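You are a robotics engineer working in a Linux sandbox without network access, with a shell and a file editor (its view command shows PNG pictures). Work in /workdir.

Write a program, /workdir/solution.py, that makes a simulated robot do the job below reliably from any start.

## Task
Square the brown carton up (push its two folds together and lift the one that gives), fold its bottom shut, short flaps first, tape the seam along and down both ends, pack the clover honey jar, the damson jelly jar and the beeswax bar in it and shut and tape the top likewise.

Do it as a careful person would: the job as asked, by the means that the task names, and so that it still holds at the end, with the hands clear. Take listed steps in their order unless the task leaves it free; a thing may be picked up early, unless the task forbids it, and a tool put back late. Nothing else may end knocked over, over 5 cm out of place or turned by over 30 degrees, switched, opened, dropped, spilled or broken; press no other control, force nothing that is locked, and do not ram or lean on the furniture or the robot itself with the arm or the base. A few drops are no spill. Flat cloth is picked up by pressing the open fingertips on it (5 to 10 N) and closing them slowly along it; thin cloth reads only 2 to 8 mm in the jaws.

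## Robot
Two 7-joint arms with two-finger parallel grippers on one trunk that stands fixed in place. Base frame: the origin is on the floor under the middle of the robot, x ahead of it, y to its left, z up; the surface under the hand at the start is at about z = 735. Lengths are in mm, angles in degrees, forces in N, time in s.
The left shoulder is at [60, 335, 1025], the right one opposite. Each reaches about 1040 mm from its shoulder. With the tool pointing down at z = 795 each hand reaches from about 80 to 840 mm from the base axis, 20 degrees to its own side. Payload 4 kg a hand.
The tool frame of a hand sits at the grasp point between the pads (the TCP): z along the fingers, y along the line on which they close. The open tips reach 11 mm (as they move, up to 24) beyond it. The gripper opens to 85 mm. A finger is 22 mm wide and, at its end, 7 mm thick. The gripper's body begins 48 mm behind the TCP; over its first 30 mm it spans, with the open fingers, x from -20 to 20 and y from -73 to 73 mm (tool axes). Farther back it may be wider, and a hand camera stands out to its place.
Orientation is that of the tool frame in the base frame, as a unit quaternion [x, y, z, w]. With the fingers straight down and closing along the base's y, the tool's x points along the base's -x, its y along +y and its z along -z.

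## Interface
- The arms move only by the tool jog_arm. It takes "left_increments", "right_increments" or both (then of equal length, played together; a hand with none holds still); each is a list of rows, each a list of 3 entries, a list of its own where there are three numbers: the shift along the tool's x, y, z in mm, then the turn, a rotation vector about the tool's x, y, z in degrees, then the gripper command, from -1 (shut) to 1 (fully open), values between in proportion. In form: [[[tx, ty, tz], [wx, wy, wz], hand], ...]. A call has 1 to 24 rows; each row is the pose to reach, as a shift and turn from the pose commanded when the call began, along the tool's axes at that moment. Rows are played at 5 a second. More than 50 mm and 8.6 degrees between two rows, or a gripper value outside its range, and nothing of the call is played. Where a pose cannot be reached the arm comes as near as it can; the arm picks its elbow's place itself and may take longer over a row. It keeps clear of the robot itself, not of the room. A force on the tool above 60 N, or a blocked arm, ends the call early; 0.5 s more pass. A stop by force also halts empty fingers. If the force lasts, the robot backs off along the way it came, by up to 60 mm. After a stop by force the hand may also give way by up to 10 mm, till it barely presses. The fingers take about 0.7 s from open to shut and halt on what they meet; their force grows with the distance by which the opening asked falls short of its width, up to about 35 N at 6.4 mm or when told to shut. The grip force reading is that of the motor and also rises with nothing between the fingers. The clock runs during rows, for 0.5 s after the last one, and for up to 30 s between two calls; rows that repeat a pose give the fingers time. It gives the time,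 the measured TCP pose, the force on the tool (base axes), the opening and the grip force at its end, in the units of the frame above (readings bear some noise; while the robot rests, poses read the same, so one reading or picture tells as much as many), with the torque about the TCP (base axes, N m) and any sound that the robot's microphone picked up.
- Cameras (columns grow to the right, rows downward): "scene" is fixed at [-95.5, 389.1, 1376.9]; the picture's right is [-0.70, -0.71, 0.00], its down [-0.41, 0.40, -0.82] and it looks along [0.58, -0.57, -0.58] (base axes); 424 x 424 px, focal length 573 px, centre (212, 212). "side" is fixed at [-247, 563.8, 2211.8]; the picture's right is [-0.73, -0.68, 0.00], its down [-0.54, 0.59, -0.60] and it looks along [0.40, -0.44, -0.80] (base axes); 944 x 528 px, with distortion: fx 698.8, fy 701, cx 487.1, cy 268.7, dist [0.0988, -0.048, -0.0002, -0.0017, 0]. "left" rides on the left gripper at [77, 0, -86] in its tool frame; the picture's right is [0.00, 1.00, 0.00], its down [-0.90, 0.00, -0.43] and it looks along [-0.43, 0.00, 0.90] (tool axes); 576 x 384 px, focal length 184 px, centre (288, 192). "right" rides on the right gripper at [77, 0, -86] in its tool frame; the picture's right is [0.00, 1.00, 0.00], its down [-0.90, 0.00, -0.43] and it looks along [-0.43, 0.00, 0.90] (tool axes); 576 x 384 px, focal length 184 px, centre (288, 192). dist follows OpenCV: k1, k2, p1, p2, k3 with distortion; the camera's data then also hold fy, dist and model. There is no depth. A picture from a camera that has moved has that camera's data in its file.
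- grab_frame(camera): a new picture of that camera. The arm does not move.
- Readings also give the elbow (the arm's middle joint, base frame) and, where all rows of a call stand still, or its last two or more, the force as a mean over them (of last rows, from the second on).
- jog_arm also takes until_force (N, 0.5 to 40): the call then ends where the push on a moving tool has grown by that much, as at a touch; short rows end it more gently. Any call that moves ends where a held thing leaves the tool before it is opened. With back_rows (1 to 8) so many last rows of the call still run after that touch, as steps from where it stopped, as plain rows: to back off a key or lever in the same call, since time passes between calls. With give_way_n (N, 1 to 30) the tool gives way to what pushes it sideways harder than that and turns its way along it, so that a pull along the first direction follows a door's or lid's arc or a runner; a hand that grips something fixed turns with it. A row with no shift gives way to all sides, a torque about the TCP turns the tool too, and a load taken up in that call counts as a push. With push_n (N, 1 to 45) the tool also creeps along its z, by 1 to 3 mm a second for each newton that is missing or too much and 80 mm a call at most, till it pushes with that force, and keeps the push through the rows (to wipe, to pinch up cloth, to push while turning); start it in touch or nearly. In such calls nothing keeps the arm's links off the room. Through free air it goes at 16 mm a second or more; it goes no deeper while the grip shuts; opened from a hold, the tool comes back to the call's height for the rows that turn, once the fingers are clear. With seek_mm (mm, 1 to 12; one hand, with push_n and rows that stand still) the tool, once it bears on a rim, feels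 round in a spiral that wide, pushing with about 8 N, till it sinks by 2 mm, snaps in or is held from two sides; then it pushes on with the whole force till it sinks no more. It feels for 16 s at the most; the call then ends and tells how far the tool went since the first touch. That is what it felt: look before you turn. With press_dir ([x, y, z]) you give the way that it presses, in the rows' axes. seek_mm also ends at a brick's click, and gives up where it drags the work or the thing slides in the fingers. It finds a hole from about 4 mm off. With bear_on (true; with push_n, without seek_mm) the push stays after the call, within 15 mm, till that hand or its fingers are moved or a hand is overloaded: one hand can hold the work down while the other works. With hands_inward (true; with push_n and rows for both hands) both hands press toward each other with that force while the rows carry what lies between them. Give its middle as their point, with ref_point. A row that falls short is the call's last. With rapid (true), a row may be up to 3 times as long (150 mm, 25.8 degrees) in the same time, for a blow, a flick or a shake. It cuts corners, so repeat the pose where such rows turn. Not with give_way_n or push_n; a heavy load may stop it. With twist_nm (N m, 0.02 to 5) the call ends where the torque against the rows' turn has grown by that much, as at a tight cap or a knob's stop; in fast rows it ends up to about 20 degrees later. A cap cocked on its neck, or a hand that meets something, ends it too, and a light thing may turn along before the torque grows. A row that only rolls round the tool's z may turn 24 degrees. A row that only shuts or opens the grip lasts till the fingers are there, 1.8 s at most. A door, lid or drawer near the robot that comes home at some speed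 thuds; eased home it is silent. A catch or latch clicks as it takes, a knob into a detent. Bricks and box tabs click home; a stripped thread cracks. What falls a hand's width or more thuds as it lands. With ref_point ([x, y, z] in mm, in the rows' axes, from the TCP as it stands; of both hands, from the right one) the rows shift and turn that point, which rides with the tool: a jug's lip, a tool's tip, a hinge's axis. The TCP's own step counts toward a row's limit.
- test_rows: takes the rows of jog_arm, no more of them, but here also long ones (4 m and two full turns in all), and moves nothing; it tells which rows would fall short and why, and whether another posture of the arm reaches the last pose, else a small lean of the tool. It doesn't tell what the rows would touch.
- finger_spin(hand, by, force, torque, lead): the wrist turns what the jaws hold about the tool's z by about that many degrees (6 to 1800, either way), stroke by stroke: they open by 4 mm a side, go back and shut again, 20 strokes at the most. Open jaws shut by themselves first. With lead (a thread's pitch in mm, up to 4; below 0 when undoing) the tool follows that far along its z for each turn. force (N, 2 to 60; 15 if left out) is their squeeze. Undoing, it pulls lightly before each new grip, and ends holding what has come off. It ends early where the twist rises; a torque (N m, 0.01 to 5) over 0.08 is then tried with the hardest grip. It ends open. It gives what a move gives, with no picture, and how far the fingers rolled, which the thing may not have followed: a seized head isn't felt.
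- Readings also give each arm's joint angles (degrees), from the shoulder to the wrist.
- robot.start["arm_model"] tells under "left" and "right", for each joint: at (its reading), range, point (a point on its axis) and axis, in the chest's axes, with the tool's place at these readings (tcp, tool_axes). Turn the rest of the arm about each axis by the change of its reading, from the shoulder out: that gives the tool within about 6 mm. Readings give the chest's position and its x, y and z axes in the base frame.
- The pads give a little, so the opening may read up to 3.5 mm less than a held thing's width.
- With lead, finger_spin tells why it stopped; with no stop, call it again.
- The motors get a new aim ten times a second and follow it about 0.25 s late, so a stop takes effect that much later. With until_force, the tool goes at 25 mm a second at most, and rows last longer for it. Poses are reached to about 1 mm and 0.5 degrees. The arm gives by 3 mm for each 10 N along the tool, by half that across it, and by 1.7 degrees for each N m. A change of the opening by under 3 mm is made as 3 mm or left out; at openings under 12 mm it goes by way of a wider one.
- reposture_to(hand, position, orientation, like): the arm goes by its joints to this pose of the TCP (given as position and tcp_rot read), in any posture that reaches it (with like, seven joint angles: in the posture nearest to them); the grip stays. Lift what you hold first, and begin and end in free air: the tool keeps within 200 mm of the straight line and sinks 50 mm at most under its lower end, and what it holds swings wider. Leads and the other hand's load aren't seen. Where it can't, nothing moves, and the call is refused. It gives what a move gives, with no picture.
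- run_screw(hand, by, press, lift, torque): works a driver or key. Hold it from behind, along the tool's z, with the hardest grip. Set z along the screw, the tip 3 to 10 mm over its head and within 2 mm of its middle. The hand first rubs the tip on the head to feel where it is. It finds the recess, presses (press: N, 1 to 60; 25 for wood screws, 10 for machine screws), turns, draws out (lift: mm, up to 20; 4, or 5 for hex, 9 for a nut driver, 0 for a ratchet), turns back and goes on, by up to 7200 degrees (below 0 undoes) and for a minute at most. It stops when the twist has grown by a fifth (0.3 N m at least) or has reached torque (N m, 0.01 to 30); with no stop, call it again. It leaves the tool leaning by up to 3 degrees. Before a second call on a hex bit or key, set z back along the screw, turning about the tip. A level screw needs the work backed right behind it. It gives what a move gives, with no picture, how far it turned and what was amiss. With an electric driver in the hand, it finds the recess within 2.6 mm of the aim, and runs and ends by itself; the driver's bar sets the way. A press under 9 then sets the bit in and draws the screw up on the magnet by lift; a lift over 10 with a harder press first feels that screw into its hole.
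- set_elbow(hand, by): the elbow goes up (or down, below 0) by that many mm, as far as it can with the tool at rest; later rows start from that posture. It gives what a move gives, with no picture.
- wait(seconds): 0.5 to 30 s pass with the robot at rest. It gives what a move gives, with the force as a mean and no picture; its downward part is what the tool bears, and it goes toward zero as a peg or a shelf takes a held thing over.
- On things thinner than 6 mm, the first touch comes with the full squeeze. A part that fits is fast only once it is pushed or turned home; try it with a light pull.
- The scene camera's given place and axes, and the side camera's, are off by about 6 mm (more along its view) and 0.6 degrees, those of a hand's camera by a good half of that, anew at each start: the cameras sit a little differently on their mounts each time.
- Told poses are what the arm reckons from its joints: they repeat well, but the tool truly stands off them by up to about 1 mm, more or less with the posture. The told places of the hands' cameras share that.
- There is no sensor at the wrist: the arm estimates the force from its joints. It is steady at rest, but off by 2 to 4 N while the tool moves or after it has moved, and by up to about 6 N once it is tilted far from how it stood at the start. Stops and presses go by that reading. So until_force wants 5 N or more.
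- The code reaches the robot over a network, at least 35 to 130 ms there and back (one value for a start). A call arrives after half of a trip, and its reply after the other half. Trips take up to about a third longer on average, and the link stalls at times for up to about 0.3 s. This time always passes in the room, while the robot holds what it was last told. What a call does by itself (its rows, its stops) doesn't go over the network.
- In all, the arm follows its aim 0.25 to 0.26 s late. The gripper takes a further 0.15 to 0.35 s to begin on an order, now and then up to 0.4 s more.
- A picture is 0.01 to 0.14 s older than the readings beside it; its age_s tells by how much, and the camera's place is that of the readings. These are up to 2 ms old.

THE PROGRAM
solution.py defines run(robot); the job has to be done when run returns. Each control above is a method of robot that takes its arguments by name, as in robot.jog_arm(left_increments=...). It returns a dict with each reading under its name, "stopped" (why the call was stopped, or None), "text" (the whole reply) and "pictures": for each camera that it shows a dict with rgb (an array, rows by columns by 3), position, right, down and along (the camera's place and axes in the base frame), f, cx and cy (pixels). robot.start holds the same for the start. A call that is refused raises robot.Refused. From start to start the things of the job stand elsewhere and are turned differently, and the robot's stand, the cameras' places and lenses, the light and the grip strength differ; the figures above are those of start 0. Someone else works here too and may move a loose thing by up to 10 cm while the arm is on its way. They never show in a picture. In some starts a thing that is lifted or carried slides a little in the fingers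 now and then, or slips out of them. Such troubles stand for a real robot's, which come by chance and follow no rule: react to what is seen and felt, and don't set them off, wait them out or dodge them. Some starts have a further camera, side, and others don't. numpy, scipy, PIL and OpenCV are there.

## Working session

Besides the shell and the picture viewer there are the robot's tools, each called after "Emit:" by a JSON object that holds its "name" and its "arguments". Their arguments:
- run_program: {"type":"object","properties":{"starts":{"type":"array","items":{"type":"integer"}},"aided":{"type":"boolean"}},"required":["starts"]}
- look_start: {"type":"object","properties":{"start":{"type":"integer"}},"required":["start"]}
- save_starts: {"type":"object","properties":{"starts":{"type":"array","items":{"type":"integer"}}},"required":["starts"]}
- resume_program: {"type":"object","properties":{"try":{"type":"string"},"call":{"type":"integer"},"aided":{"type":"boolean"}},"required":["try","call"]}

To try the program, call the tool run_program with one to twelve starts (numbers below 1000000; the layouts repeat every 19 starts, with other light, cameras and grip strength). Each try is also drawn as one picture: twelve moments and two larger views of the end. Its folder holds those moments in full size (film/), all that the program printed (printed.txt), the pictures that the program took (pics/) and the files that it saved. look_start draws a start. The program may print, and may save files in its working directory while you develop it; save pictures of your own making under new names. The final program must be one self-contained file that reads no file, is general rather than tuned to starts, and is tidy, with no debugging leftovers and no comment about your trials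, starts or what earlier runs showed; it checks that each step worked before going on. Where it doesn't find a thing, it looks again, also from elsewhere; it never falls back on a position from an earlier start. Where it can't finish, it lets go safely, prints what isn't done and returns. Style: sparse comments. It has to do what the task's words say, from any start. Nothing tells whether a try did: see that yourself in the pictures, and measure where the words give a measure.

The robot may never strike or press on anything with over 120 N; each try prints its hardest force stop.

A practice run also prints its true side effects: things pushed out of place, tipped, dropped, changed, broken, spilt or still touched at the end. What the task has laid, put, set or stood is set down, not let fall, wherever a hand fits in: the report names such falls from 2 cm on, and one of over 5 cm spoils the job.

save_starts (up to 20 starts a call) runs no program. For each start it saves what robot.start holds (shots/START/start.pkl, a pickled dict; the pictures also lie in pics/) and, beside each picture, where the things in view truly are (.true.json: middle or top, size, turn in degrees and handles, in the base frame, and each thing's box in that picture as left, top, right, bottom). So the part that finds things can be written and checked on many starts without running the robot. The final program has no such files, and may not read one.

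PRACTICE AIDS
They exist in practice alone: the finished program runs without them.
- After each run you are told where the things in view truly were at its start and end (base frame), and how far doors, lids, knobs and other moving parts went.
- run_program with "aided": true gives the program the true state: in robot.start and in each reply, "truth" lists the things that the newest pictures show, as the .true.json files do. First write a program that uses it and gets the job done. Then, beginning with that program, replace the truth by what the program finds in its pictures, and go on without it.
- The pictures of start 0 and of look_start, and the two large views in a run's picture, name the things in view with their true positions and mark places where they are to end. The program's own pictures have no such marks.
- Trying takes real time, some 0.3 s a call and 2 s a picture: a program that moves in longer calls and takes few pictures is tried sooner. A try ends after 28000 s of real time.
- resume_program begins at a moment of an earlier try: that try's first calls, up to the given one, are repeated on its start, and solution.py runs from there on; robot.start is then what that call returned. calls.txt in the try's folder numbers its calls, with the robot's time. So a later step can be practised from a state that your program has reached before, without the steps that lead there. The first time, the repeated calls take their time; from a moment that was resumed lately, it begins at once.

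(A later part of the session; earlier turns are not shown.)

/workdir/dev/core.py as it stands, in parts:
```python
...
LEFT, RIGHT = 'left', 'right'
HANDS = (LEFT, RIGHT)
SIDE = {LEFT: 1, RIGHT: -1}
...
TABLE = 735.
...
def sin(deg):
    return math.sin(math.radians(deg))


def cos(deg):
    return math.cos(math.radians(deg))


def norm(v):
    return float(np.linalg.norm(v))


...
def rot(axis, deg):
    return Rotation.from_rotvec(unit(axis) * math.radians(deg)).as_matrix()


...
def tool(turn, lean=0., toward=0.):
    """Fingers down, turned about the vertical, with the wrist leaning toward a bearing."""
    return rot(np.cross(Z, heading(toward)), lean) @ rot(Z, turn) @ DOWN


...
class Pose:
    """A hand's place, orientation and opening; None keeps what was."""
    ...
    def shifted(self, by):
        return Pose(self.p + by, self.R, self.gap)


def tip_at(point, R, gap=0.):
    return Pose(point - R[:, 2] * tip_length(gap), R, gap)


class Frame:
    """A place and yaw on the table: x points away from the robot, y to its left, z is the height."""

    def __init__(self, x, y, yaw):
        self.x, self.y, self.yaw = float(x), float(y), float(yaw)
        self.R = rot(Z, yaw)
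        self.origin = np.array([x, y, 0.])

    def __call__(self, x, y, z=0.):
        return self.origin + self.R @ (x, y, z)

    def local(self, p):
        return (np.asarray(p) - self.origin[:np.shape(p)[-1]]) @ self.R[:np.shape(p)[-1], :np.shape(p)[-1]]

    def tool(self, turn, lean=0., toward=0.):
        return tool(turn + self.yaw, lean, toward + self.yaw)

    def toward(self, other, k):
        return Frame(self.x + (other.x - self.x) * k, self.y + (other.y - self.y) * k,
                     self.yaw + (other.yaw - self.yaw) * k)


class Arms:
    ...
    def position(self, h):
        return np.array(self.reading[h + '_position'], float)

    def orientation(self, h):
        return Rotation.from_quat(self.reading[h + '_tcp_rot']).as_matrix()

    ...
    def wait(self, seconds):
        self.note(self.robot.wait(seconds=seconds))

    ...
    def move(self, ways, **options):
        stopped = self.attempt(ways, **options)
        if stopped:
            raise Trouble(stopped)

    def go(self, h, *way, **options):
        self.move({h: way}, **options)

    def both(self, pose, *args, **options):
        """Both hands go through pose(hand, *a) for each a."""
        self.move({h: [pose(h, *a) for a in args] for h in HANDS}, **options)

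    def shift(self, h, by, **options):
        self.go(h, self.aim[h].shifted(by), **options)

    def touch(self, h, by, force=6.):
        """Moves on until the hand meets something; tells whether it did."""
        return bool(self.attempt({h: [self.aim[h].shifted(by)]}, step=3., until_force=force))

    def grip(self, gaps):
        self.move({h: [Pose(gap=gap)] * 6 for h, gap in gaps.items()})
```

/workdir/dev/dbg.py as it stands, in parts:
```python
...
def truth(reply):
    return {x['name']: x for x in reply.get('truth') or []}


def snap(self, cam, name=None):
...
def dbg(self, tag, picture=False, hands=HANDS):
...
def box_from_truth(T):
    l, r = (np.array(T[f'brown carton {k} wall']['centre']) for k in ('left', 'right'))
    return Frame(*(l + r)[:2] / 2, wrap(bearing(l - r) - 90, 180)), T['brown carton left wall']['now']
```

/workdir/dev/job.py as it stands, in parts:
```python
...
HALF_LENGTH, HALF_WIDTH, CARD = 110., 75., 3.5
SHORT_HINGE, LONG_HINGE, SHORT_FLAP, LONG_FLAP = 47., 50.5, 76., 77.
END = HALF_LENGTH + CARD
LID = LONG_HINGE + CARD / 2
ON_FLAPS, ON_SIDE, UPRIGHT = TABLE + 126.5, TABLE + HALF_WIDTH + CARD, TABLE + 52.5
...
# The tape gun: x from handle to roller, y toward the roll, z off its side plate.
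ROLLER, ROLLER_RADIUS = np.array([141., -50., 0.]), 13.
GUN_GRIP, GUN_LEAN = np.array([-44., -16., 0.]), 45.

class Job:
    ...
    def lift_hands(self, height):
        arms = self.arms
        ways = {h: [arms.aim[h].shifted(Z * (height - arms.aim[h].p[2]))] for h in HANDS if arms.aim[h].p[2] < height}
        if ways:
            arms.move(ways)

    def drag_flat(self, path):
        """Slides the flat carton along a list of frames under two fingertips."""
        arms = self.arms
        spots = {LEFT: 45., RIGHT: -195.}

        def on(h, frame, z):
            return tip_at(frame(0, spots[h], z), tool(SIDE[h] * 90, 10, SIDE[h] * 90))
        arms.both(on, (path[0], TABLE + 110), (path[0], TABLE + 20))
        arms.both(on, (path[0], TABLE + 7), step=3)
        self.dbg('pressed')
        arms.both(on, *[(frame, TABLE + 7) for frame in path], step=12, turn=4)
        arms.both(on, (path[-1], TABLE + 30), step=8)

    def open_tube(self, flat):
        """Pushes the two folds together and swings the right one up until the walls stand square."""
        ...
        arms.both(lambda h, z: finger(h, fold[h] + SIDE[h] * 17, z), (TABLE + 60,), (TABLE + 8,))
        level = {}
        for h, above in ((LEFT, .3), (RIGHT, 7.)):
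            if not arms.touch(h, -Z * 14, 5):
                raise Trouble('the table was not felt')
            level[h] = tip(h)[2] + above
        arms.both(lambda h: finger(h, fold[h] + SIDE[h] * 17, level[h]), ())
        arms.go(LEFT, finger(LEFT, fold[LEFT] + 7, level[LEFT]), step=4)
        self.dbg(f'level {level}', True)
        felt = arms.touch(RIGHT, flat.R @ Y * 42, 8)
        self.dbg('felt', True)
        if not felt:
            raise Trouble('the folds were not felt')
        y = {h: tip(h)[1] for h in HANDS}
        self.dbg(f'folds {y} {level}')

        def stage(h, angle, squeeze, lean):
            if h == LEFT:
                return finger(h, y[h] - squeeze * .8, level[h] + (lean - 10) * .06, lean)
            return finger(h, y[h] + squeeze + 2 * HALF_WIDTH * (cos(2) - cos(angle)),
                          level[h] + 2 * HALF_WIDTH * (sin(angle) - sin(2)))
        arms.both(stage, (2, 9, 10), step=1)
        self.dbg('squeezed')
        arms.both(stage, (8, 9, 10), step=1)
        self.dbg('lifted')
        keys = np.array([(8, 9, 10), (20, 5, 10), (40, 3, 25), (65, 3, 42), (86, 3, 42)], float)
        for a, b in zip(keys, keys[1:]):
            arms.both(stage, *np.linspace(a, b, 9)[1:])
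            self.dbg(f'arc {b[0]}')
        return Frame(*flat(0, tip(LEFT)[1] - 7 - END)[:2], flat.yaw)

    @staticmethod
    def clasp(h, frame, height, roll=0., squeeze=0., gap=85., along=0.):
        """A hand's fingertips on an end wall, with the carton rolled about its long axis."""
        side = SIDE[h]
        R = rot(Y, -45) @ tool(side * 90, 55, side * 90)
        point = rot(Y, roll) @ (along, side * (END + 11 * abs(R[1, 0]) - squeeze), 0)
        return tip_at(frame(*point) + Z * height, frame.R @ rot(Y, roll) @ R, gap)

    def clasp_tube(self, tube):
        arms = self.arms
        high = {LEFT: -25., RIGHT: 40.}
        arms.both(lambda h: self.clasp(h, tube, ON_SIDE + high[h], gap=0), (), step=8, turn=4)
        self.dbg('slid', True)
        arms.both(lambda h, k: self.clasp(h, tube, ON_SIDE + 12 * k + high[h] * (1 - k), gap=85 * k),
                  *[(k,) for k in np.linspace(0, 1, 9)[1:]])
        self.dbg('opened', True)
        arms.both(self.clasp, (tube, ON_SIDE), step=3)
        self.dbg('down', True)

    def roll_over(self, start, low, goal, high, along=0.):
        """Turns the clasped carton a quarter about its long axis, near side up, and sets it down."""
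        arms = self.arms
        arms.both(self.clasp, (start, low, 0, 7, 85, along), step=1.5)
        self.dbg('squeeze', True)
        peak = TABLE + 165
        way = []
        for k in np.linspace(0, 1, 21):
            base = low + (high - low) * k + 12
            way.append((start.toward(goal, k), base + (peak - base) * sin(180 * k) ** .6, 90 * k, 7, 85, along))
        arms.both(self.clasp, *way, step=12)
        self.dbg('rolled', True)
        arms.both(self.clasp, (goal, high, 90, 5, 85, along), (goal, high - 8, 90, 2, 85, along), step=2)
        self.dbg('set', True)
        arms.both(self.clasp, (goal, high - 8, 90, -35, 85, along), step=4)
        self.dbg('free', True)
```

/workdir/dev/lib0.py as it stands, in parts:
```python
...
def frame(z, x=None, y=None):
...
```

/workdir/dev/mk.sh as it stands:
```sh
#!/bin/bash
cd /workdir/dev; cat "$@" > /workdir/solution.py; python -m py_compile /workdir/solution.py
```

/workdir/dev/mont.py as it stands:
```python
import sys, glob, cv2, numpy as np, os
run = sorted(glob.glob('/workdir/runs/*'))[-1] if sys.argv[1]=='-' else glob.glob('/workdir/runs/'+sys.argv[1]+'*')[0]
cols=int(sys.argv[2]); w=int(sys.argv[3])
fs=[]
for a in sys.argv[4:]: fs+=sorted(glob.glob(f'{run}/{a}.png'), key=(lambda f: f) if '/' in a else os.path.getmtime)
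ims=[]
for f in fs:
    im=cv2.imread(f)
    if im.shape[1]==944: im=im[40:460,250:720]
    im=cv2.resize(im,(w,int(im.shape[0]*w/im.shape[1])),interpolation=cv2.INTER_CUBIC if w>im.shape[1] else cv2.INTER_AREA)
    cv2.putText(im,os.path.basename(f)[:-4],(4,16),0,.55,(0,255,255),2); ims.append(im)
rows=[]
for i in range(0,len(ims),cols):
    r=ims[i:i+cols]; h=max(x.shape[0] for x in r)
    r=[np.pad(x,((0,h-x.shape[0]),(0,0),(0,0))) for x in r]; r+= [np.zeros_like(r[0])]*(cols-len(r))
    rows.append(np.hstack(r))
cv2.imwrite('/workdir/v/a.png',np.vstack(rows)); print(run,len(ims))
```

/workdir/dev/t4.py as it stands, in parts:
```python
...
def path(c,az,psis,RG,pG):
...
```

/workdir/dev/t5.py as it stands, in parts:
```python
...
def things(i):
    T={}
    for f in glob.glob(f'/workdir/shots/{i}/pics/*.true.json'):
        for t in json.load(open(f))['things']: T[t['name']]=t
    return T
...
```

View /workdir/v/a.png

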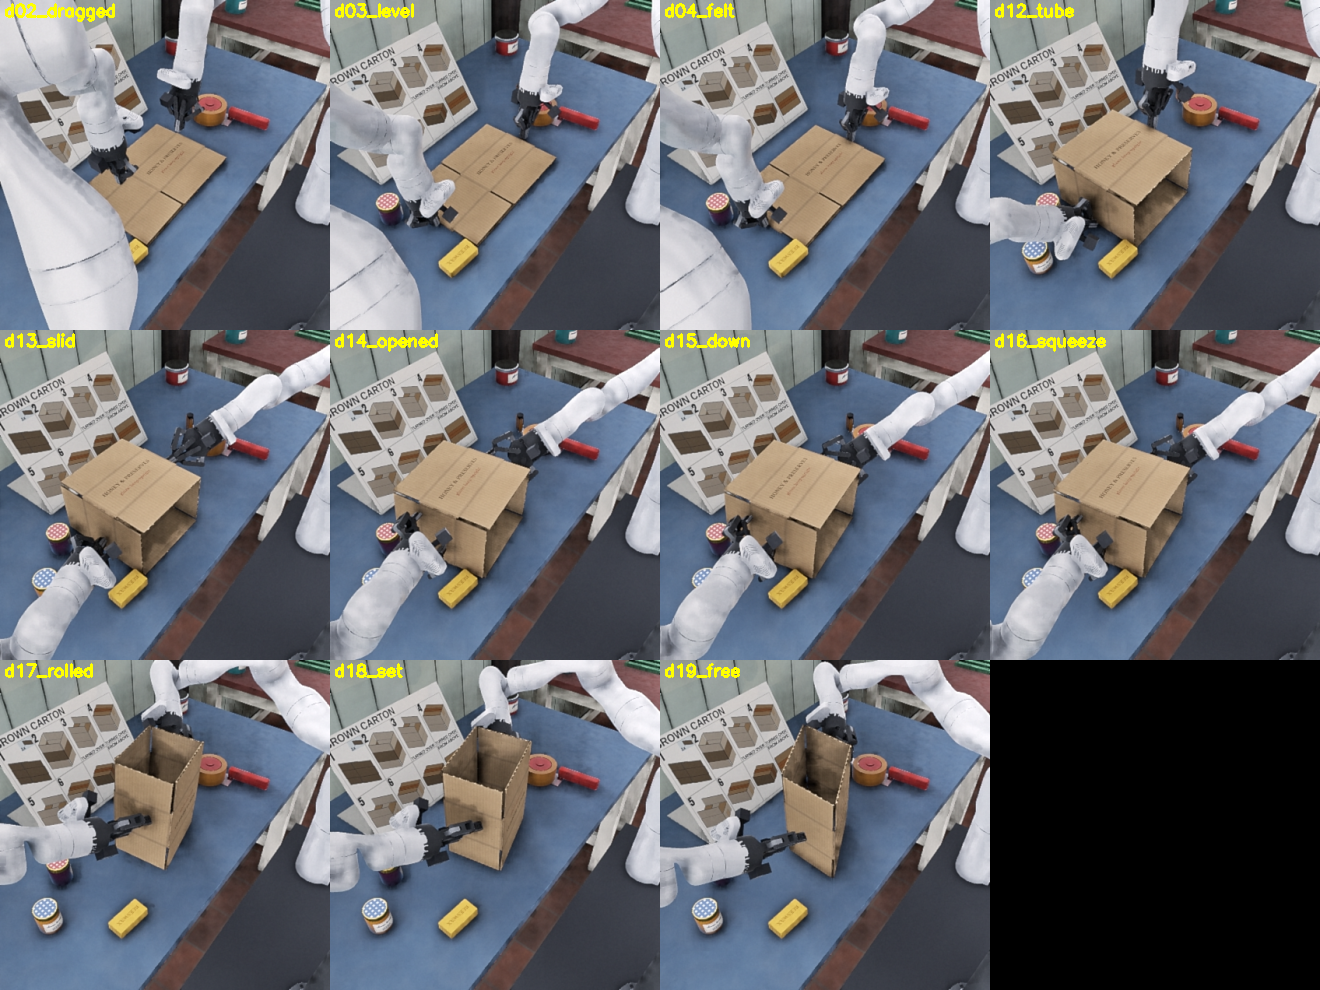

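```bash
cd /workdir/dev
python - <<'E'
import sys; sys.path.insert(0,'.')
from t5 import things
for i in range(19):
    T=things(i); L=T['carton leaflet']; g=[T[k] for k in T if 'gun' in k]
    print(i,'c',T['brown carton']['centre'],T['brown carton']['yaw']+90,'leaf',L['centre'][:2],L['yaw']+90,'gun',[(t['centre'][:2],t['yaw']) for t in g],*[T[k]['centre'][:2] for k in ('clover honey jar','damson jelly jar','beeswax bar')])
E
python - <<'E'
s=open('/workdir/dev/job.py').read()
s=s.replace("""        self.dbg(f'level {level}', True)
        felt = arms.touch(RIGHT, flat.R @ Y * 42, 8)
        self.dbg('felt', True)
        if not felt:
""","""        if not arms.touch(RIGHT, flat.R @ Y * 42, 8):
""")
for t in ("        self.dbg('pressed')\n","        self.dbg('squeezed')\n","        self.dbg('lifted')\n","            self.dbg(f'arc {b[0]}')\n"): s=s.replace(t,'')
s=s[:s.index("    @staticmethod\n    def clasp")]
s+='''    @staticmethod
    def clasp(h, frame, height, roll=0., squeeze=0., gap=85., along=0.):
        """A hand's fingertips on an end wall, with the carton rolled about its long axis."""
        side = SIDE[h]
        R = rot(Y, -62) @ tool(side * 90, 58, side * 90)
        point = rot(Y, roll) @ (along, side * (END + 11 * abs(R[1, 0]) - squeeze), 0)
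        return tip_at(frame(*point) + Z * height, frame.R @ rot(Y, roll) @ R, gap)

    def clasp_tube(self, tube):
        arms = self.arms
        high = {LEFT: -15., RIGHT: 40.}
        arms.both(lambda h: self.clasp(h, tube, ON_SIDE + high[h], gap=0), (), step=8, turn=4)
        self.dbg('slid', True)
        arms.both(lambda h, k: self.clasp(h, tube, ON_SIDE + 12 * k + high[h] * (1 - k), gap=85 * k),
                  *[(k,) for k in np.linspace(0, 1, 9)[1:]])
        self.dbg('opened', True)
        arms.both(self.clasp, (tube, ON_SIDE + 6), step=3)

    def roll_over(self, start, low, goal, high, gap=85., along=0.):
        """Turns the clasped carton a quarter about its long axis, near side up, and sets it down."""
        arms = self.arms
        arms.both(self.clasp, (start, low, 0, 7, gap, along), step=1.5)
        self.dbg('squeeze', True)
        peak = TABLE + 165
        way = []
        for k in np.linspace(0, 1, 21):
            base = low + (high - low) * k + 12
            way.append((start.toward(goal, k), base + (peak - base) * sin(180 * k) ** .6, 90 * k, 7, gap, along))
        arms.both(self.clasp, *way, step=12)
        self.dbg('rolled', True)
        arms.both(self.clasp, (goal, high, 90, 5, gap, along), (goal, high - 6, 90, 2, gap, along), step=2)
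        arms.both(self.clasp, (goal, high - 6, 90, -35, gap, along), step=4)
        self.dbg('free', True)

    def square(self, box, corner, goal, height, bend=135.):
        """Takes both short flaps, works the corners past square so that they stay, and puts the carton at the goal."""
        arms = self.arms

        def pinch(h, frame, angle, z, gap):
            return Pose(frame(0, SIDE[h] * HALF_LENGTH, height + z), frame.tool(angle + 90), gap)
        self.lift_hands(height + 190)
        arms.both(pinch, (box, corner, 190, 48), (box, corner, 113, 48), step=25)
        arms.grip({h: 0. for h in HANDS})
        self.dbg('pinched', True)
        arms.both(pinch, (goal, 90, 113, 0), (goal, bend, 113, 0), step=10, turn=4)
        self.dbg('bent', True)
        arms.wait(5)
        arms.both(pinch, (goal, 90, 113, 0), turn=4)
        arms.grip({h: 48. for h in HANDS})
        arms.both(pinch, (goal, 90, 190, 48), step=20)

    def fold_short_flaps(self, box, height, bend=150.):
        arms = self.arms

        def tip(h, angle, radius=56.):
            inward = radius * sin(angle) - 11 * np.clip((90 - angle) / 15, -1, 1)
            point = box(0, SIDE[h] * (HALF_LENGTH - inward), height + SHORT_HINGE + radius * cos(angle) + 2)
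            return tip_at(point, box.tool(90, 10, SIDE[h] * 90))
        arms.both(lambda h: tip(h, -20).shifted(Z * 70), ())
        arms.both(tip, *[(a,) for a in np.linspace(-20, bend, 22)], step=12)
        self.dbg('deep', True)
        arms.wait(10)
        arms.both(lambda h, z: tip(h, 110).shifted(Z * z), (0,), (140,), step=20)

    def fold_long_flaps(self, box, height):
        arms = self.arms

        def tip(h, inward, z):
            point = box(-SIDE[h] * (HALF_WIDTH - inward), 0, height + LONG_HINGE + z)
            return tip_at(point, box.tool(90 - SIDE[h] * 90, 35, SIDE[h] * 90))
        arms.both(tip, (-32, 130), (-32, 55))
        arms.both(tip, *[(48 * sin(a) - 15 * cos(a), 48 * cos(a) + 8 * sin(a)) for a in np.linspace(10, 90, 8)], step=10)
        self.dbg('long', True)
        arms.wait(15)
        arms.both(tip, (35, 30), (20, 70), (20, 130), step=20)

    def gun_grip(self, gun, lean, z=0., gap=55.):
        return Pose(gun(*GUN_GRIP[:2], GUN_HEIGHT + z), gun.tool(180, lean, 180), gap)

    def turn_gun(self, gun, goal):
        """Moves the gun along the table, taking it from straight above."""
        arms = self.arms
        arms.go(RIGHT, self.gun_grip(gun, 0, 90), self.gun_grip(gun, 0), step=25)
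        arms.grip({RIGHT: 0.})
        arms.go(RIGHT, *[self.gun_grip(gun.toward(goal, k), 0, z, 0) for k, z in ((0, 4), (1, 4), (1, 0))], step=8, turn=4)
        arms.grip({RIGHT: 55.})
        arms.go(RIGHT, self.gun_grip(goal, 0, 90))

    def take_gun(self, gun):
        arms = self.arms
        arms.go(RIGHT, self.gun_grip(gun, GUN_LEAN, 90), self.gun_grip(gun, GUN_LEAN), step=25)
        arms.grip({RIGHT: 0.})
        self.dbg('gun', hands=[RIGHT])
        held = arms.aim[RIGHT]
        self.gun_in_hand = held.R.T @ gun.R
        self.roller_in_hand = held.R.T @ (gun(*ROLLER[:2], GUN_HEIGHT) - held.p)
        arms.shift(RIGHT, Z * 12, step=4)

    def return_gun(self, gun):
        arms = self.arms
        arms.go(RIGHT, self.gun_grip(gun, GUN_LEAN, 300, 0), self.gun_grip(gun, GUN_LEAN, 20, 0), step=25)
        arms.go(RIGHT, self.gun_grip(gun, GUN_LEAN, 0, 0), step=4)
        arms.grip({RIGHT: 55.})
        arms.go(RIGHT, self.gun_grip(gun, GUN_LEAN, 120))

    def tape(self, box, height):
        """Rolls one strip up the right end, along the seam and down the left end, and cuts it."""
        arms = self.arms
        top = height + LID

        def gun(y, z, pitch):
            R = box.R @ rot(X, pitch) @ np.column_stack([-Z, -Y, -X]) @ self.gun_in_hand.T
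            return Pose(box(0, y, top + z) - R @ self.roller_in_hand, R, 0.)

        def straddle(z):
            return tip_at(box(0, 78, top + 7 + z), box.tool(90, 40, 90), 85)

        def aside(z):
            return tip_at(box(58, 15, top + 6 + z), box.tool(45, 35, 45))

        def show(tag, picture=False):
            r = box.local(arms.position(RIGHT) + arms.orientation(RIGHT) @ self.roller_in_hand) - Z * top
            self.dbg(f'{tag} roller {r}', picture)
        arms.shift(RIGHT, Z * (top + 200 - arms.aim[RIGHT].p[2]), step=25)
        arms.go(LEFT, straddle(110), straddle(60))
        arms.go(LEFT, straddle(0), step=8)
        arms.go(LEFT, straddle(-7), step=3)
        wall = END + ROLLER_RADIUS - 8.5
        arms.go(RIGHT, gun(-190, 60, 20), step=25, turn=6)
        arms.go(RIGHT, gun(-150, 0, 20), gun(-140, -TAIL, 20), step=15)
        show('ready', True)
        arms.go(RIGHT, gun(-wall, -TAIL, 20), step=3)
        show('wallA')
        arms.go(RIGHT, gun(-wall, 0, 20), step=5)
        show('upA')
        arms.go(RIGHT, gun(-wall + 1, 7, 20), gun(-END + 1, 12, 20), gun(-100, 11, 15), step=3, turn=3)
        show('edgeA', True)
        arms.go(RIGHT, gun(-70, 10, 5), gun(-25, 10, 0), step=7, turn=3)
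        show('half', True)
        arms.go(LEFT, straddle(40), step=10)
        arms.go(LEFT, aside(40).shifted(box.R @ (20, 60, 0)), aside(20))
        arms.go(LEFT, aside(-7), step=4)
        show('aside', True)
        arms.go(RIGHT, gun(40, 10, -10), gun(105, 10, -38), step=7, turn=3)
        show('end', True)
        arms.go(RIGHT, gun(END, 10, -38), gun(wall - 1, 6, -38), gun(wall, 0, -38), step=3)
        arms.go(RIGHT, gun(wall, -TAIL, -38), step=5)
        show('wallB', True)
        for pitch in (-30, -24, -18):
            arms.go(RIGHT, gun(wall, -TAIL, pitch), turn=2)
            show(f'cut{pitch}')
        arms.go(RIGHT, gun(160, -TAIL + 10, -25), gun(170, 40, -25), step=12)
        show('off', True)
        arms.go(LEFT, aside(60), step=15)
        arms.go(LEFT, Pose(box(60, 250, top + 220), box.tool(90, 20, 90)))
        arms.go(RIGHT, gun(100, 80, 0), gun(-190, 80, 10), step=25, turn=6)
'''
s=s.replace("GUN_GRIP, GUN_LEAN = np.array([-44., -16., 0.]), 45.","GUN_GRIP, GUN_LEAN, GUN_HEIGHT = np.array([-44., -16., 0.]), 45., TABLE + 29\nTAIL = 56.")
open('/workdir/dev/job.py','w').write(s)
E
cat > r1.py <<'E'


def run(robot):
    j = Job(robot); a = j.arms
    T = truth(robot.start); c = T['brown carton']
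    flat = Frame(*c['centre'][:2], c['yaw'] + 90)
    goal = Frame(460, -100, 0)
    j.drag_flat([flat.toward(goal, k) for k in np.linspace(0, 1, 6)])
    a.both(lambda h: a.aim[h].shifted(Z * 60), ())
    tube = j.open_tube(goal)
    j.clasp_tube(tube)
    j.roll_over(tube, ON_SIDE + 6, Frame(460, -190, 10), ON_FLAPS)
    box, corner = box_from_truth(j.snap('side'))
    goal = Frame(460, -200, 25)
    j.square(box, corner, goal, ON_FLAPS)
    j.dbg('squared', True)
    j.fold_short_flaps(goal, ON_FLAPS)
    j.dbg('short', True)
    j.fold_long_flaps(goal, ON_FLAPS)
    j.dbg('folded', True)
E
./mk.sh core.py job.py dbg.py r1.py
```

```text
0 c [499.0, -106.0, 737.0] -10.0 leaf [738.0, -299.0] 0.0 gun [] [410.0, 66.0] [304.0, 23.0] [659.0, 30.0]
1 c [350.0, 59.0, 737.0] 31.0 leaf [736.0, -140.0] -7.0 gun [] [514.0, 164.0] [458.0, 269.0] [298.0, 303.0]
2 c [393.0, -129.0, 737.0] -3.0 leaf [692.0, -204.0] -15.0 gun [] [236.0, -46.0] [311.0, 73.0] [600.0, 133.0]
3 c [399.0, -126.0, 737.0] -10.0 leaf [723.0, -201.0] 5.0 gun [] [320.0, 67.0] [464.0, 112.0] [608.0, 82.0]
4 c [368.0, -175.0, 737.0] -2.0 leaf [711.0, -269.0] 2.0 gun [([394.0, -581.0], 23.0)] [254.0, 26.0] [498.0, 52.0] [360.0, 75.0]Traceback (most recent call last):
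  File "<stdin>", line 4, in <module>
KeyError: 'carton leaflet'
```

Emit:
{"name": "run_program", "arguments": {"starts": [7], "aided": true}}

```text
start 7: the program ran to its end; ended at 139 s after 55 calls; force stops 0; side effects: none; picture: runs/025_start7/film.png
truly, at the start (base frame, mm): brown carton middle [412.0, -151.0, 737.0], turned -90.0 degrees; clover honey jar middle [482.0, 173.0, 768.0], turned -95.0 degrees; brown carton inside top [367.0, -151.0, 813.0], turned -90.0 degrees; damson jelly jar middle [558.0, 68.0, 768.0], turned 1.0 degrees; beeswax bar middle [346.0, 61.0, 747.0], turned 84.0 degrees; brown carton back top flap middle [500.0, -302.0, 746.0], turned to 0.0 degrees (shut 90.0, open 0.0); brown carton back wall middle [411.0, -301.0, 746.0], turned to 178.0 degrees (shut 90.0, open 0.0); brown carton back bottom flap middle [322.0, -300.0, 746.0], turned to 0.0 degrees (shut 90.0, open 0.0); brown carton front top flap middle [501.0, -152.0, 737.0], turned to 0.0 degrees (shut 90.0, open 0.0); brown carton left top flap middle [497.0, -117.0, 743.0], turned to 0.0 degrees (shut 90.0, open 0.0); brown carton left wall middle [412.0, -116.0, 743.0], turned to 2.0 degrees (shut 90.0, open 0.0); red tape gun middle [444.0, -513.0, 764.0], turned 5.0 degrees; brown carton front bottom flap middle [323.0, -150.0, 737.0], turned to 0.0 degrees (shut 90.0, open 0.0); brown carton left bottom flap middle [327.0, -115.0, 743.0], turned to 0.0 degrees (shut 90.0, open 0.0); carton leaflet middle [759.0, -200.0, 868.0], turned -90.0 degrees
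truly, at the end (base frame, mm): brown carton middle [389.0, -231.0, 861.0], turned -65.0 degrees; clover honey jar middle [482.0, 173.0, 768.0], turned -95.0 degrees; brown carton inside top [458.0, -198.0, 906.0], turned -65.0 degrees; damson jelly jar middle [558.0, 68.0, 768.0], turned 1.0 degrees; beeswax bar middle [346.0, 63.0, 747.0], turned 85.0 degrees; brown carton front bottom flap middle [414.0, -219.0, 937.0], turned to 48.4 degrees (shut 90.0, open 0.0); brown carton back bottom flap middle [503.0, -181.0, 937.0], turned to 48.4 degrees (shut 90.0, open 0.0); brown carton right bottom flap middle [491.0, -266.0, 909.0], turned to 89.3 degrees (shut 90.0, open 0.0); brown carton left bottom flap middle [426.0, -134.0, 909.0], turned to 89.5 degrees (shut 90.0, open 0.0); brown carton back wall middle [529.0, -169.0, 861.0], turned to 91.6 degrees (shut 90.0, open 0.0); brown carton right wall middle [507.0, -301.0, 861.0], turned to 88.4 degrees (shut 90.0, open 0.0); brown carton left wall middle [411.0, -99.0, 861.0], turned to 88.4 degrees (shut 90.0, open 0.0); brown carton front top flap middle [389.0, -231.0, 773.0], turned to 1.0 degrees (shut 90.0, open 0.0); brown carton back top flap middle [529.0, -169.0, 773.0], turned to 1.2 degrees (shut 90.0, open 0.0); brown carton right top flap middle [507.0, -301.0, 777.0], turned to 0.1 degrees (shut 90.0, open 0.0); brown carton left top flap middle [411.0, -99.0, 777.0], turned to 0.0 degrees (shut 90.0, open 0.0)
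truly, parts that move: brown carton back top flap turns from 90 (shut) to 0 (open) degrees: 0 at the start, -0.5 to 1.2 on the way, 1.2 at the end; brown carton back wall turns from 90 (shut) to 0 (open) degrees: 178 at the start, 45.6 to 178 on the way, 91.6 at the end; brown carton back bottom flap turns from 90 (shut) to 0 (open) degrees: 0 at the start, 0 to 82.8 on the way, 48.4 at the end; brown carton front top flap turns from 90 (shut) to 0 (open) degrees: 0 at the start, 0 to 1.4 on the way, 1 at the end; brown carton left top flap turns from 90 (shut) to 0 (open) degrees: 0 at the start, 0 to 0 on the way, 0 at the end; brown carton left wall turns from 90 (shut) to 0 (open) degrees: 2 at the start, 2 to 134.4 on the way, 88.4 at the end; brown carton front bottom flap turns from 90 (shut) to 0 (open) degrees: 0 at the start, 0 to 82.7 on the way, 48.4 at the end; brown carton left bottom flap turns from 90 (shut) to 0 (open) degrees: 0 at the start, 0 to 148.1 on the way, 89.5 at the end
, 37, 2, 67, -2, 77, -119]
   r [ 506.  -303.1  975.8] lag [-0.5 -3.4  1.3] F [ 2.8 -3.7 -1.3] T [-0.1 -0.1  0.1] 3.7 [-33, 33, -58, 91, 30, 71, 40]
   ST bbf=0.0 btf=0.2 fbf=0.1 ftf=0.5 lbf=1.6 ltf=0.0 lw=134.3 rbf=0.9 rtf=0.1 | F [432.0, -272.0, 862.0] -65.0 90 | wall [509.0, -301.0, 863.0]   | wall [411.0, -101.0, 862.0]  
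[squared] t=88.7 
   l [ 413.9 -100.1 1052. ] lag [0.4 0.2 0.5] F [-1.2  1.2  0. ] T [-0.2 -0.1  0.1] 48.1 [46, 36, -9, 56, 5, 89, -79]
   r [ 504.7 -301.5 1052.7] lag [-1.8 -1.8  1.2] F [ 0.5 -0.1 -0.6] T [0.  0.3 0.1] 48.5 [-27, 25, -48, 81, 18, 81, 5]
   ST bbf=0.0 btf=0.3 fbf=0.1 ftf=0.8 lbf=1.1 ltf=0.0 lw=89.8 rbf=0.3 rtf=0.1 | F [390.0, -231.0, 861.0] -64.0 90 | wall [508.0, -299.0, 861.0]   | wall [411.0, -97.0, 861.0]  
[deep] t=98.8 
   l [ 429.  -133.3  886.1] lag [ 0.8 -1.4  0.4] F [ 1.4 -3.8  0.1] T [-0.  -0.1  0. ] 0.0 [35, 42, -26, 80, 20, 52, 0]
   r [ 488.9 -267.3  885.6] lag [-2.9  0.8 -0.1] F [-1.4  2.8 -2.2] T [0.1 0.3 0.1] 0.0 [-16, 33, -27, 99, 5, 54, -74]
   ST bbf=0.0 btf=0.3 fbf=0.1 ftf=0.9 lbf=148.1 ltf=0.0 lw=88.8 rbf=147.5 rtf=0.1 | F [390.0, -232.0, 861.0] -64.0 90 | wall [411.0, -100.0, 861.0]   | wall [508.0, -301.0, 861.0]  
[short] t=111.9 
   l [ 438.5 -153.1 1054.5] lag [-0.1  1.1 -0.6] F [-4.3  5.3  0.5] T [-0.7 -0.6 -0.1] 0.0 [38, 38, -28, 56, 16, 79, 4]
   r [ 479.6 -250.  1055.4] lag [-1.8 -4.2  0.3] F [ 2.6 -3.9 -0.7] T [0.5 0.5 0. ] 0.0 [-17, 22, -30, 82, 0, 81, -76]
   ST bbf=0.0 btf=0.4 fbf=0.1 ftf=0.9 lbf=89.6 ltf=0.0 lw=88.8 rbf=89.4 rtf=0.1 | F [390.0, -232.0, 861.0] -64.0 90 | wall [412.0, -99.0, 861.0]   | wall [508.0, -301.0, 861.0]  
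[long] t=120.4 
   l [ 428.8 -200.8  942.6] lag [-0.9 -1.9  2.9] F [-6.   0.6  4.9] T [-0.2 -0.4  0.3] 0.0 [26, 38, -41, 94, 45, 24, 66]
   r [ 489.3 -201.4  942.9] lag [-1.  -0.3  3.2] F [2.1 1.6 2. ] T [0.1 0.5 0.2] 0.0 [-34, 47, -54, 87, 2, 69, 12]
   ST bbf=82.6 btf=0.6 fbf=82.4 ftf=1.2 lbf=89.5 ltf=0.0 lw=88.8 rbf=89.4 rtf=0.1 | F [388.0, -233.0, 861.0] -65.0 90 | wall [506.0, -302.0, 861.0]   | wall [411.0, -100.0, 861.0]  
[folded] t=138.4 
   l [ 404.9 -210.7 1062.1] lag [0.6 0.  0.4] F [-2.6  1.4 -0.1] T [-0.1 -0.3  0.3] 0.0 [24, 32, -52, 83, 35, 43, 73]
   r [ 513.1 -190.9 1063.3] lag [-2.6 -1.6  1.6] F [-0.6  0.4 -1.2] T [0.1 0.4 0.1] 0.0 [-30, 42, -56, 69, -1, 88, 6]
   ST bbf=48.4 btf=1.2 fbf=48.4 ftf=1.0 lbf=89.5 ltf=0.0 lw=88.4 rbf=89.3 rtf=0.1 | F [389.0, -231.0, 861.0] -65.0 90 | wall [507.0, -301.0, 861.0]   | wall [411.0, -99.0, 861.0]
```

```bash
cd /workdir; head -32 runs/025_start7/printed.txt | cut -c1-200; python dev/mont.py - 4 330 'd*'; tail -2 runs/025_start7/calls.txt
```

```text
[folds {'left': np.float64(120.4174094442684), 'right': np.float64(-259.8160437932704)} {'left': np.float64(735.1803524957742), 'right': np.float64(742.4804959672404)}] t=21.9 
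   l [460.4  24.5 759.2] lag [0. 0. 0.] F [-2.   1.8 -0.6] T [ 0.  -0.2  0.1] 0.0 [10, 51, -36, 100, 36, 34, 117]
   r [ 460.4 -363.8  766. ] lag [0. 0. 0.] F [-0.3 -3.  -1.7] T [0.3 0.1 0.2] 0.0 [-50, 60, -63, 112, 60, 50, 137]
[slid] t=44.5 
   l [449.6  38.2 804.1] lag [ 0.9  0.2 -0.4] F [-6.9  6.4 -0.6] T [-0.1 -0.3  0.7] 0.0 [-32, 91, -46, 136, 40, -50, 131]
   r [ 447.1 -242.2  861.1] lag [-1.6 -0.6  1.6] F [ 0.6 -2.5 -0.8] T [-0.   0.6  0.3] 0.0 [-83, 98, -72, 131, 48, 12, 127]
   ST bbf=0.0 btf=0.0 fbf=0.1 ftf=0.0 lbf=0.0 ltf=0.0 lw=93.3 rbf=-0.0 | F [461.0, -100.0, 747.0] -91.0 5 | wall [464.0, 10.0, 833.0]  
[opened] t=46.8 
   l [454.4  27.5 827.7] lag [-0.4  0.6 -0.5] F [-7.1  8.  -2.5] T [-0.3 -0.3  0.3] 85.1 [-30, 87, -49, 137, 36, -51, 130]
   r [ 452.8 -231.1  829.2] lag [-2.  -0.6  1. ] F [ 2.2 -3.8 -0.2] T [0.1 0.7 0.6] 85.1 [-81, 102, -68, 129, 51, 10, 129]
   ST bbf=0.0 btf=0.0 fbf=0.1 ftf=0.4 lbf=0.0 ltf=0.0 lw=82.5 rbf=-0.0 | F [464.0, -93.0, 742.0] -83.0 3 | wall [452.0, 12.0, 814.0]  
[squeeze] t=49.6 
   l [456.3  26.  822. ] lag [ 1.5  6.1 -0.2] F [-7.1 19.3  1.1] T [-0.3 -0.3  0.3] 86.6 [-30, 88, -49, 136, 35, -51, 130]
   r [ 455.5 -231.1  822.4] lag [ 0.7 -7.6  0.2] F [  0.8 -15.   -1.5] T [0.4 0.5 0.2] 85.5 [-81, 102, -67, 129, 52, 9, 129]
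   ST bbf=0.0 btf=0.0 fbf=0.1 ftf=0.4 lbf=0.0 ltf=0.0 lw=84.3 rbf=-0.0 | F [466.0, -94.0, 739.0] -83.0 1 | wall [454.0, 11.0, 814.0]  
[rolled] t=55.1 
   l [442.  -63.5 879. ] lag [0.4 6.2 0.3] F [-7.2 19.1  1.9] T [-0.5 -0.4  0.4] 86.6 [-20, 68, -62, 109, -27, 16, 79]
   r [ 484.6 -316.7  882. ] lag [ 0.8 -7.3  3.3] F [  1.  -12.5   5.7] T [0.2 0.5 0.3] 85.8 [-50, 78, -66, 72, 9, 89, 79]
   ST bbf=0.0 btf=-0.5 fbf=0.1 ftf=1.4 lbf=0.0 ltf=0.0 lw=86.0 rbf=-0.0 rtf=0.1 | F [379.0, -198.0, 871.0] -79.0 90 | wall [435.0, -80.0, 882.0]   | wall [476.0, -299.0, 860.0]  
[free] t=60.7 
   l [434.8 -28.5 860.6] lag [ 0.5 -0.2 -0.1] F [-2.7  3.6 -1.7] T [-0.4 -0.1  0.5] 85.1 [-25, 70, -61, 112, -24, 16, 81]
   r [ 489.8 -350.9  860.8] lag [-1.3 -0.2  0.1] F [-1.5 -0.6 -1.7] T [0.3 0.5 0. ] 85.1 [-50, 80, -64, 66, 11, 94, 83]
   ST bbf=0.0 btf=0.3 fbf=0.1 ftf=1.2 lbf=0.0 ltf=0.0 lw=62.1 rbf=-0.0 rtf=0.1 | F [380.0, -180.0, 861.0] -70.0 90 | wall [494.0, -295.0, 861.0]   | wall [419.0, -85.0, 861.0]  
[pinched] t=71.0 
   l [420.2 -85.5 974.4] lag [ 0.7  0.9 -0.1] F [-3.1  3.3  0.5] T [ 0.  -0.4 -0. ] 3.7 [40, 37, -17, 69, 10, 76, -48]
   r [ 491.9 -294.7  974.5] lag [-1.6 -1.1  0. ] F [ 0.5 -2.5 -0.6] T [-0.   0.   0.1] 3.7 [-22, 25, -38, 94, 16, 66, -28]
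   ST bbf=0.0 btf=0.3 fbf=0.1 ftf=1.2 lbf=0.0 ltf=0.0 lw=61.4 rbf=-0.0 rtf=0.1 | F [381.0, -180.0, 861.0] -69.0 90 | wall [495.0, -295.0, 861.0]   | wall [418.0, -85.0, 861.0]  
[bent] t=75.9 
   l [412.4 -99.2 974.6] lag [-1.1  1.1  0.1] F [-5.1  4.6  0.9] T [ 0.   0.  -0.2] 3.7 [52, 37, 2, 67, -2, 77, -119]
   r [ 506.  -303.1  975.8] lag [-0.5 -3.4  1.3] F [ 2.8 -3.7 -1.3] T [-0.1 -0.1  0.1] 3.7 [-33, 33, -58, 91, 30, 71, 40]
   ST bbf=0.0 btf=0.2 fbf=0.1 ftf=0.5 lbf=1.6 ltf=0.0 lw=134.3 rbf=0.9 rtf=0.1 | F [432.0, -272.0, 862.0] -65.0 90 | wall [509.0, -301.0, 863.0]   | wall [411.0, -101.0, 862.0]  
[squared] t=88.7 
/workdir/runs/025_start7 12
54 138.4 s jog_arm
55 138.5 s grab_frame
```

View /workdir/v/a.png

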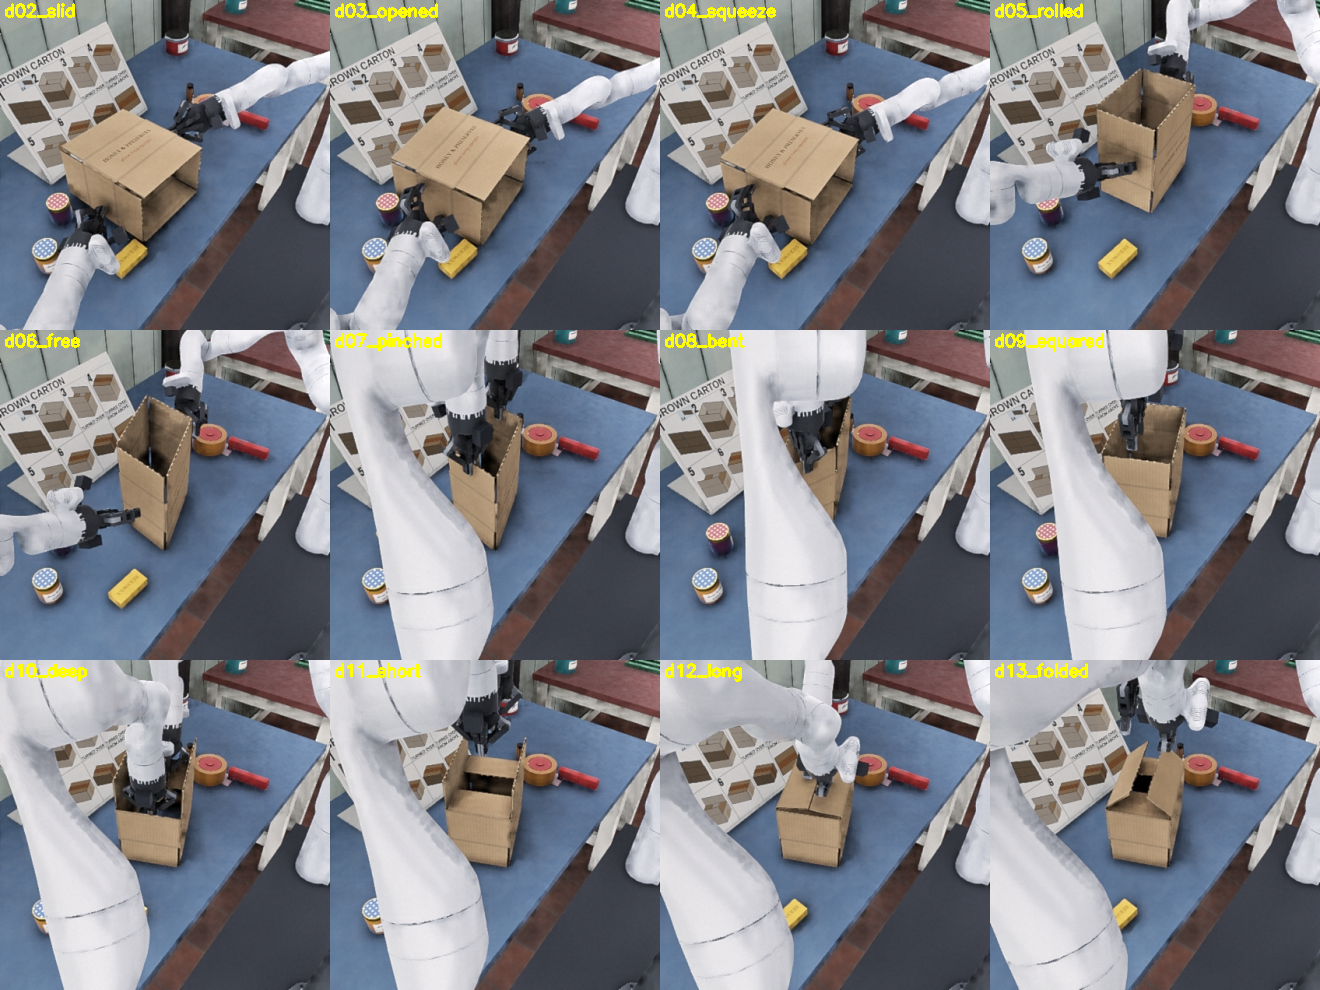

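```bash
cd /workdir/dev; python - <<'E'
s=open('/workdir/dev/job.py').read()
s=s.replace("high = {LEFT: -15., RIGHT: 40.}","high = {LEFT: -28., RIGHT: 42.}")
s=s.replace("""            return tip_at(point, box.tool(90, 10, SIDE[h] * 90))
""","""            return tip_at(point, box.tool(90, np.interp(angle, (105, 150), (22, 10)), SIDE[h] * 90))
""")
s=s.replace("arms.both(lambda h, z: tip(h, 110).shifted(Z * z), (0,), (140,), step=20)","arms.both(lambda h: arms.aim[h].shifted(Z * 175), (), step=15)")
s=s.replace('''    def turn_gun(self, gun, goal):''','''    def handy(self, gun):
        """The gun's place, turned about its roll as far as it takes to grip it from behind."""
        hub = gun(*ROLL)
        for yaw in np.arange(gun.yaw, gun.yaw + 90, 5):
            turned = Frame(*(hub - rot(Z, yaw) @ (*ROLL, 0))[:2], yaw)
            if wrist_reach(RIGHT, self.gun_grip(turned, GUN_LEAN)) > 290:
                break
        return turned

    def turn_gun(self, gun, goal):''')
s=s.replace("ROLLER, ROLLER_RADIUS =","ROLL = (38., 11.)\nROLLER, ROLLER_RADIUS =")
open('/workdir/dev/job.py','w').write(s)
s=open('/workdir/dev/core.py').read()
s=s.replace('''class Frame:''','''def wrist_reach(h, pose):
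    return norm(pose.p - 309.5 * pose.R[:, 2] - (60, SIDE[h] * 335, 1025))


class Frame:''')
open('/workdir/dev/core.py','w').write(s)
E
cat > r2.py <<'E'


def run(robot):
    j = Job(robot); a = j.arms
    box, corner = box_from_truth(truth(robot.start))
    box = Frame(459, -200, 25)
    gun = Frame(444, -513, 5)
    stand = j.handy(gun); print(stand.x, stand.y, stand.yaw)
    a.move({RIGHT: [j.gun_grip(gun, 0, 290)], LEFT: [Pose(box(0, 150, 1080), box.tool(90, 30, 90), 85)]})
    j.turn_gun(gun, stand)
    print(j.snap('side').get('red tape gun'))
    j.take_gun(stand)
    j.tape(box, ON_FLAPS)
    j.return_gun(stand)
    j.dbg('done', True)
    a.go(LEFT, Pose(box(-100, 50, 1100), box.tool(90, 30, 90)))
    j.snap('left', 'topview')
E
./mk.sh core.py job.py dbg.py r2.py
```

```text
(no output)
```

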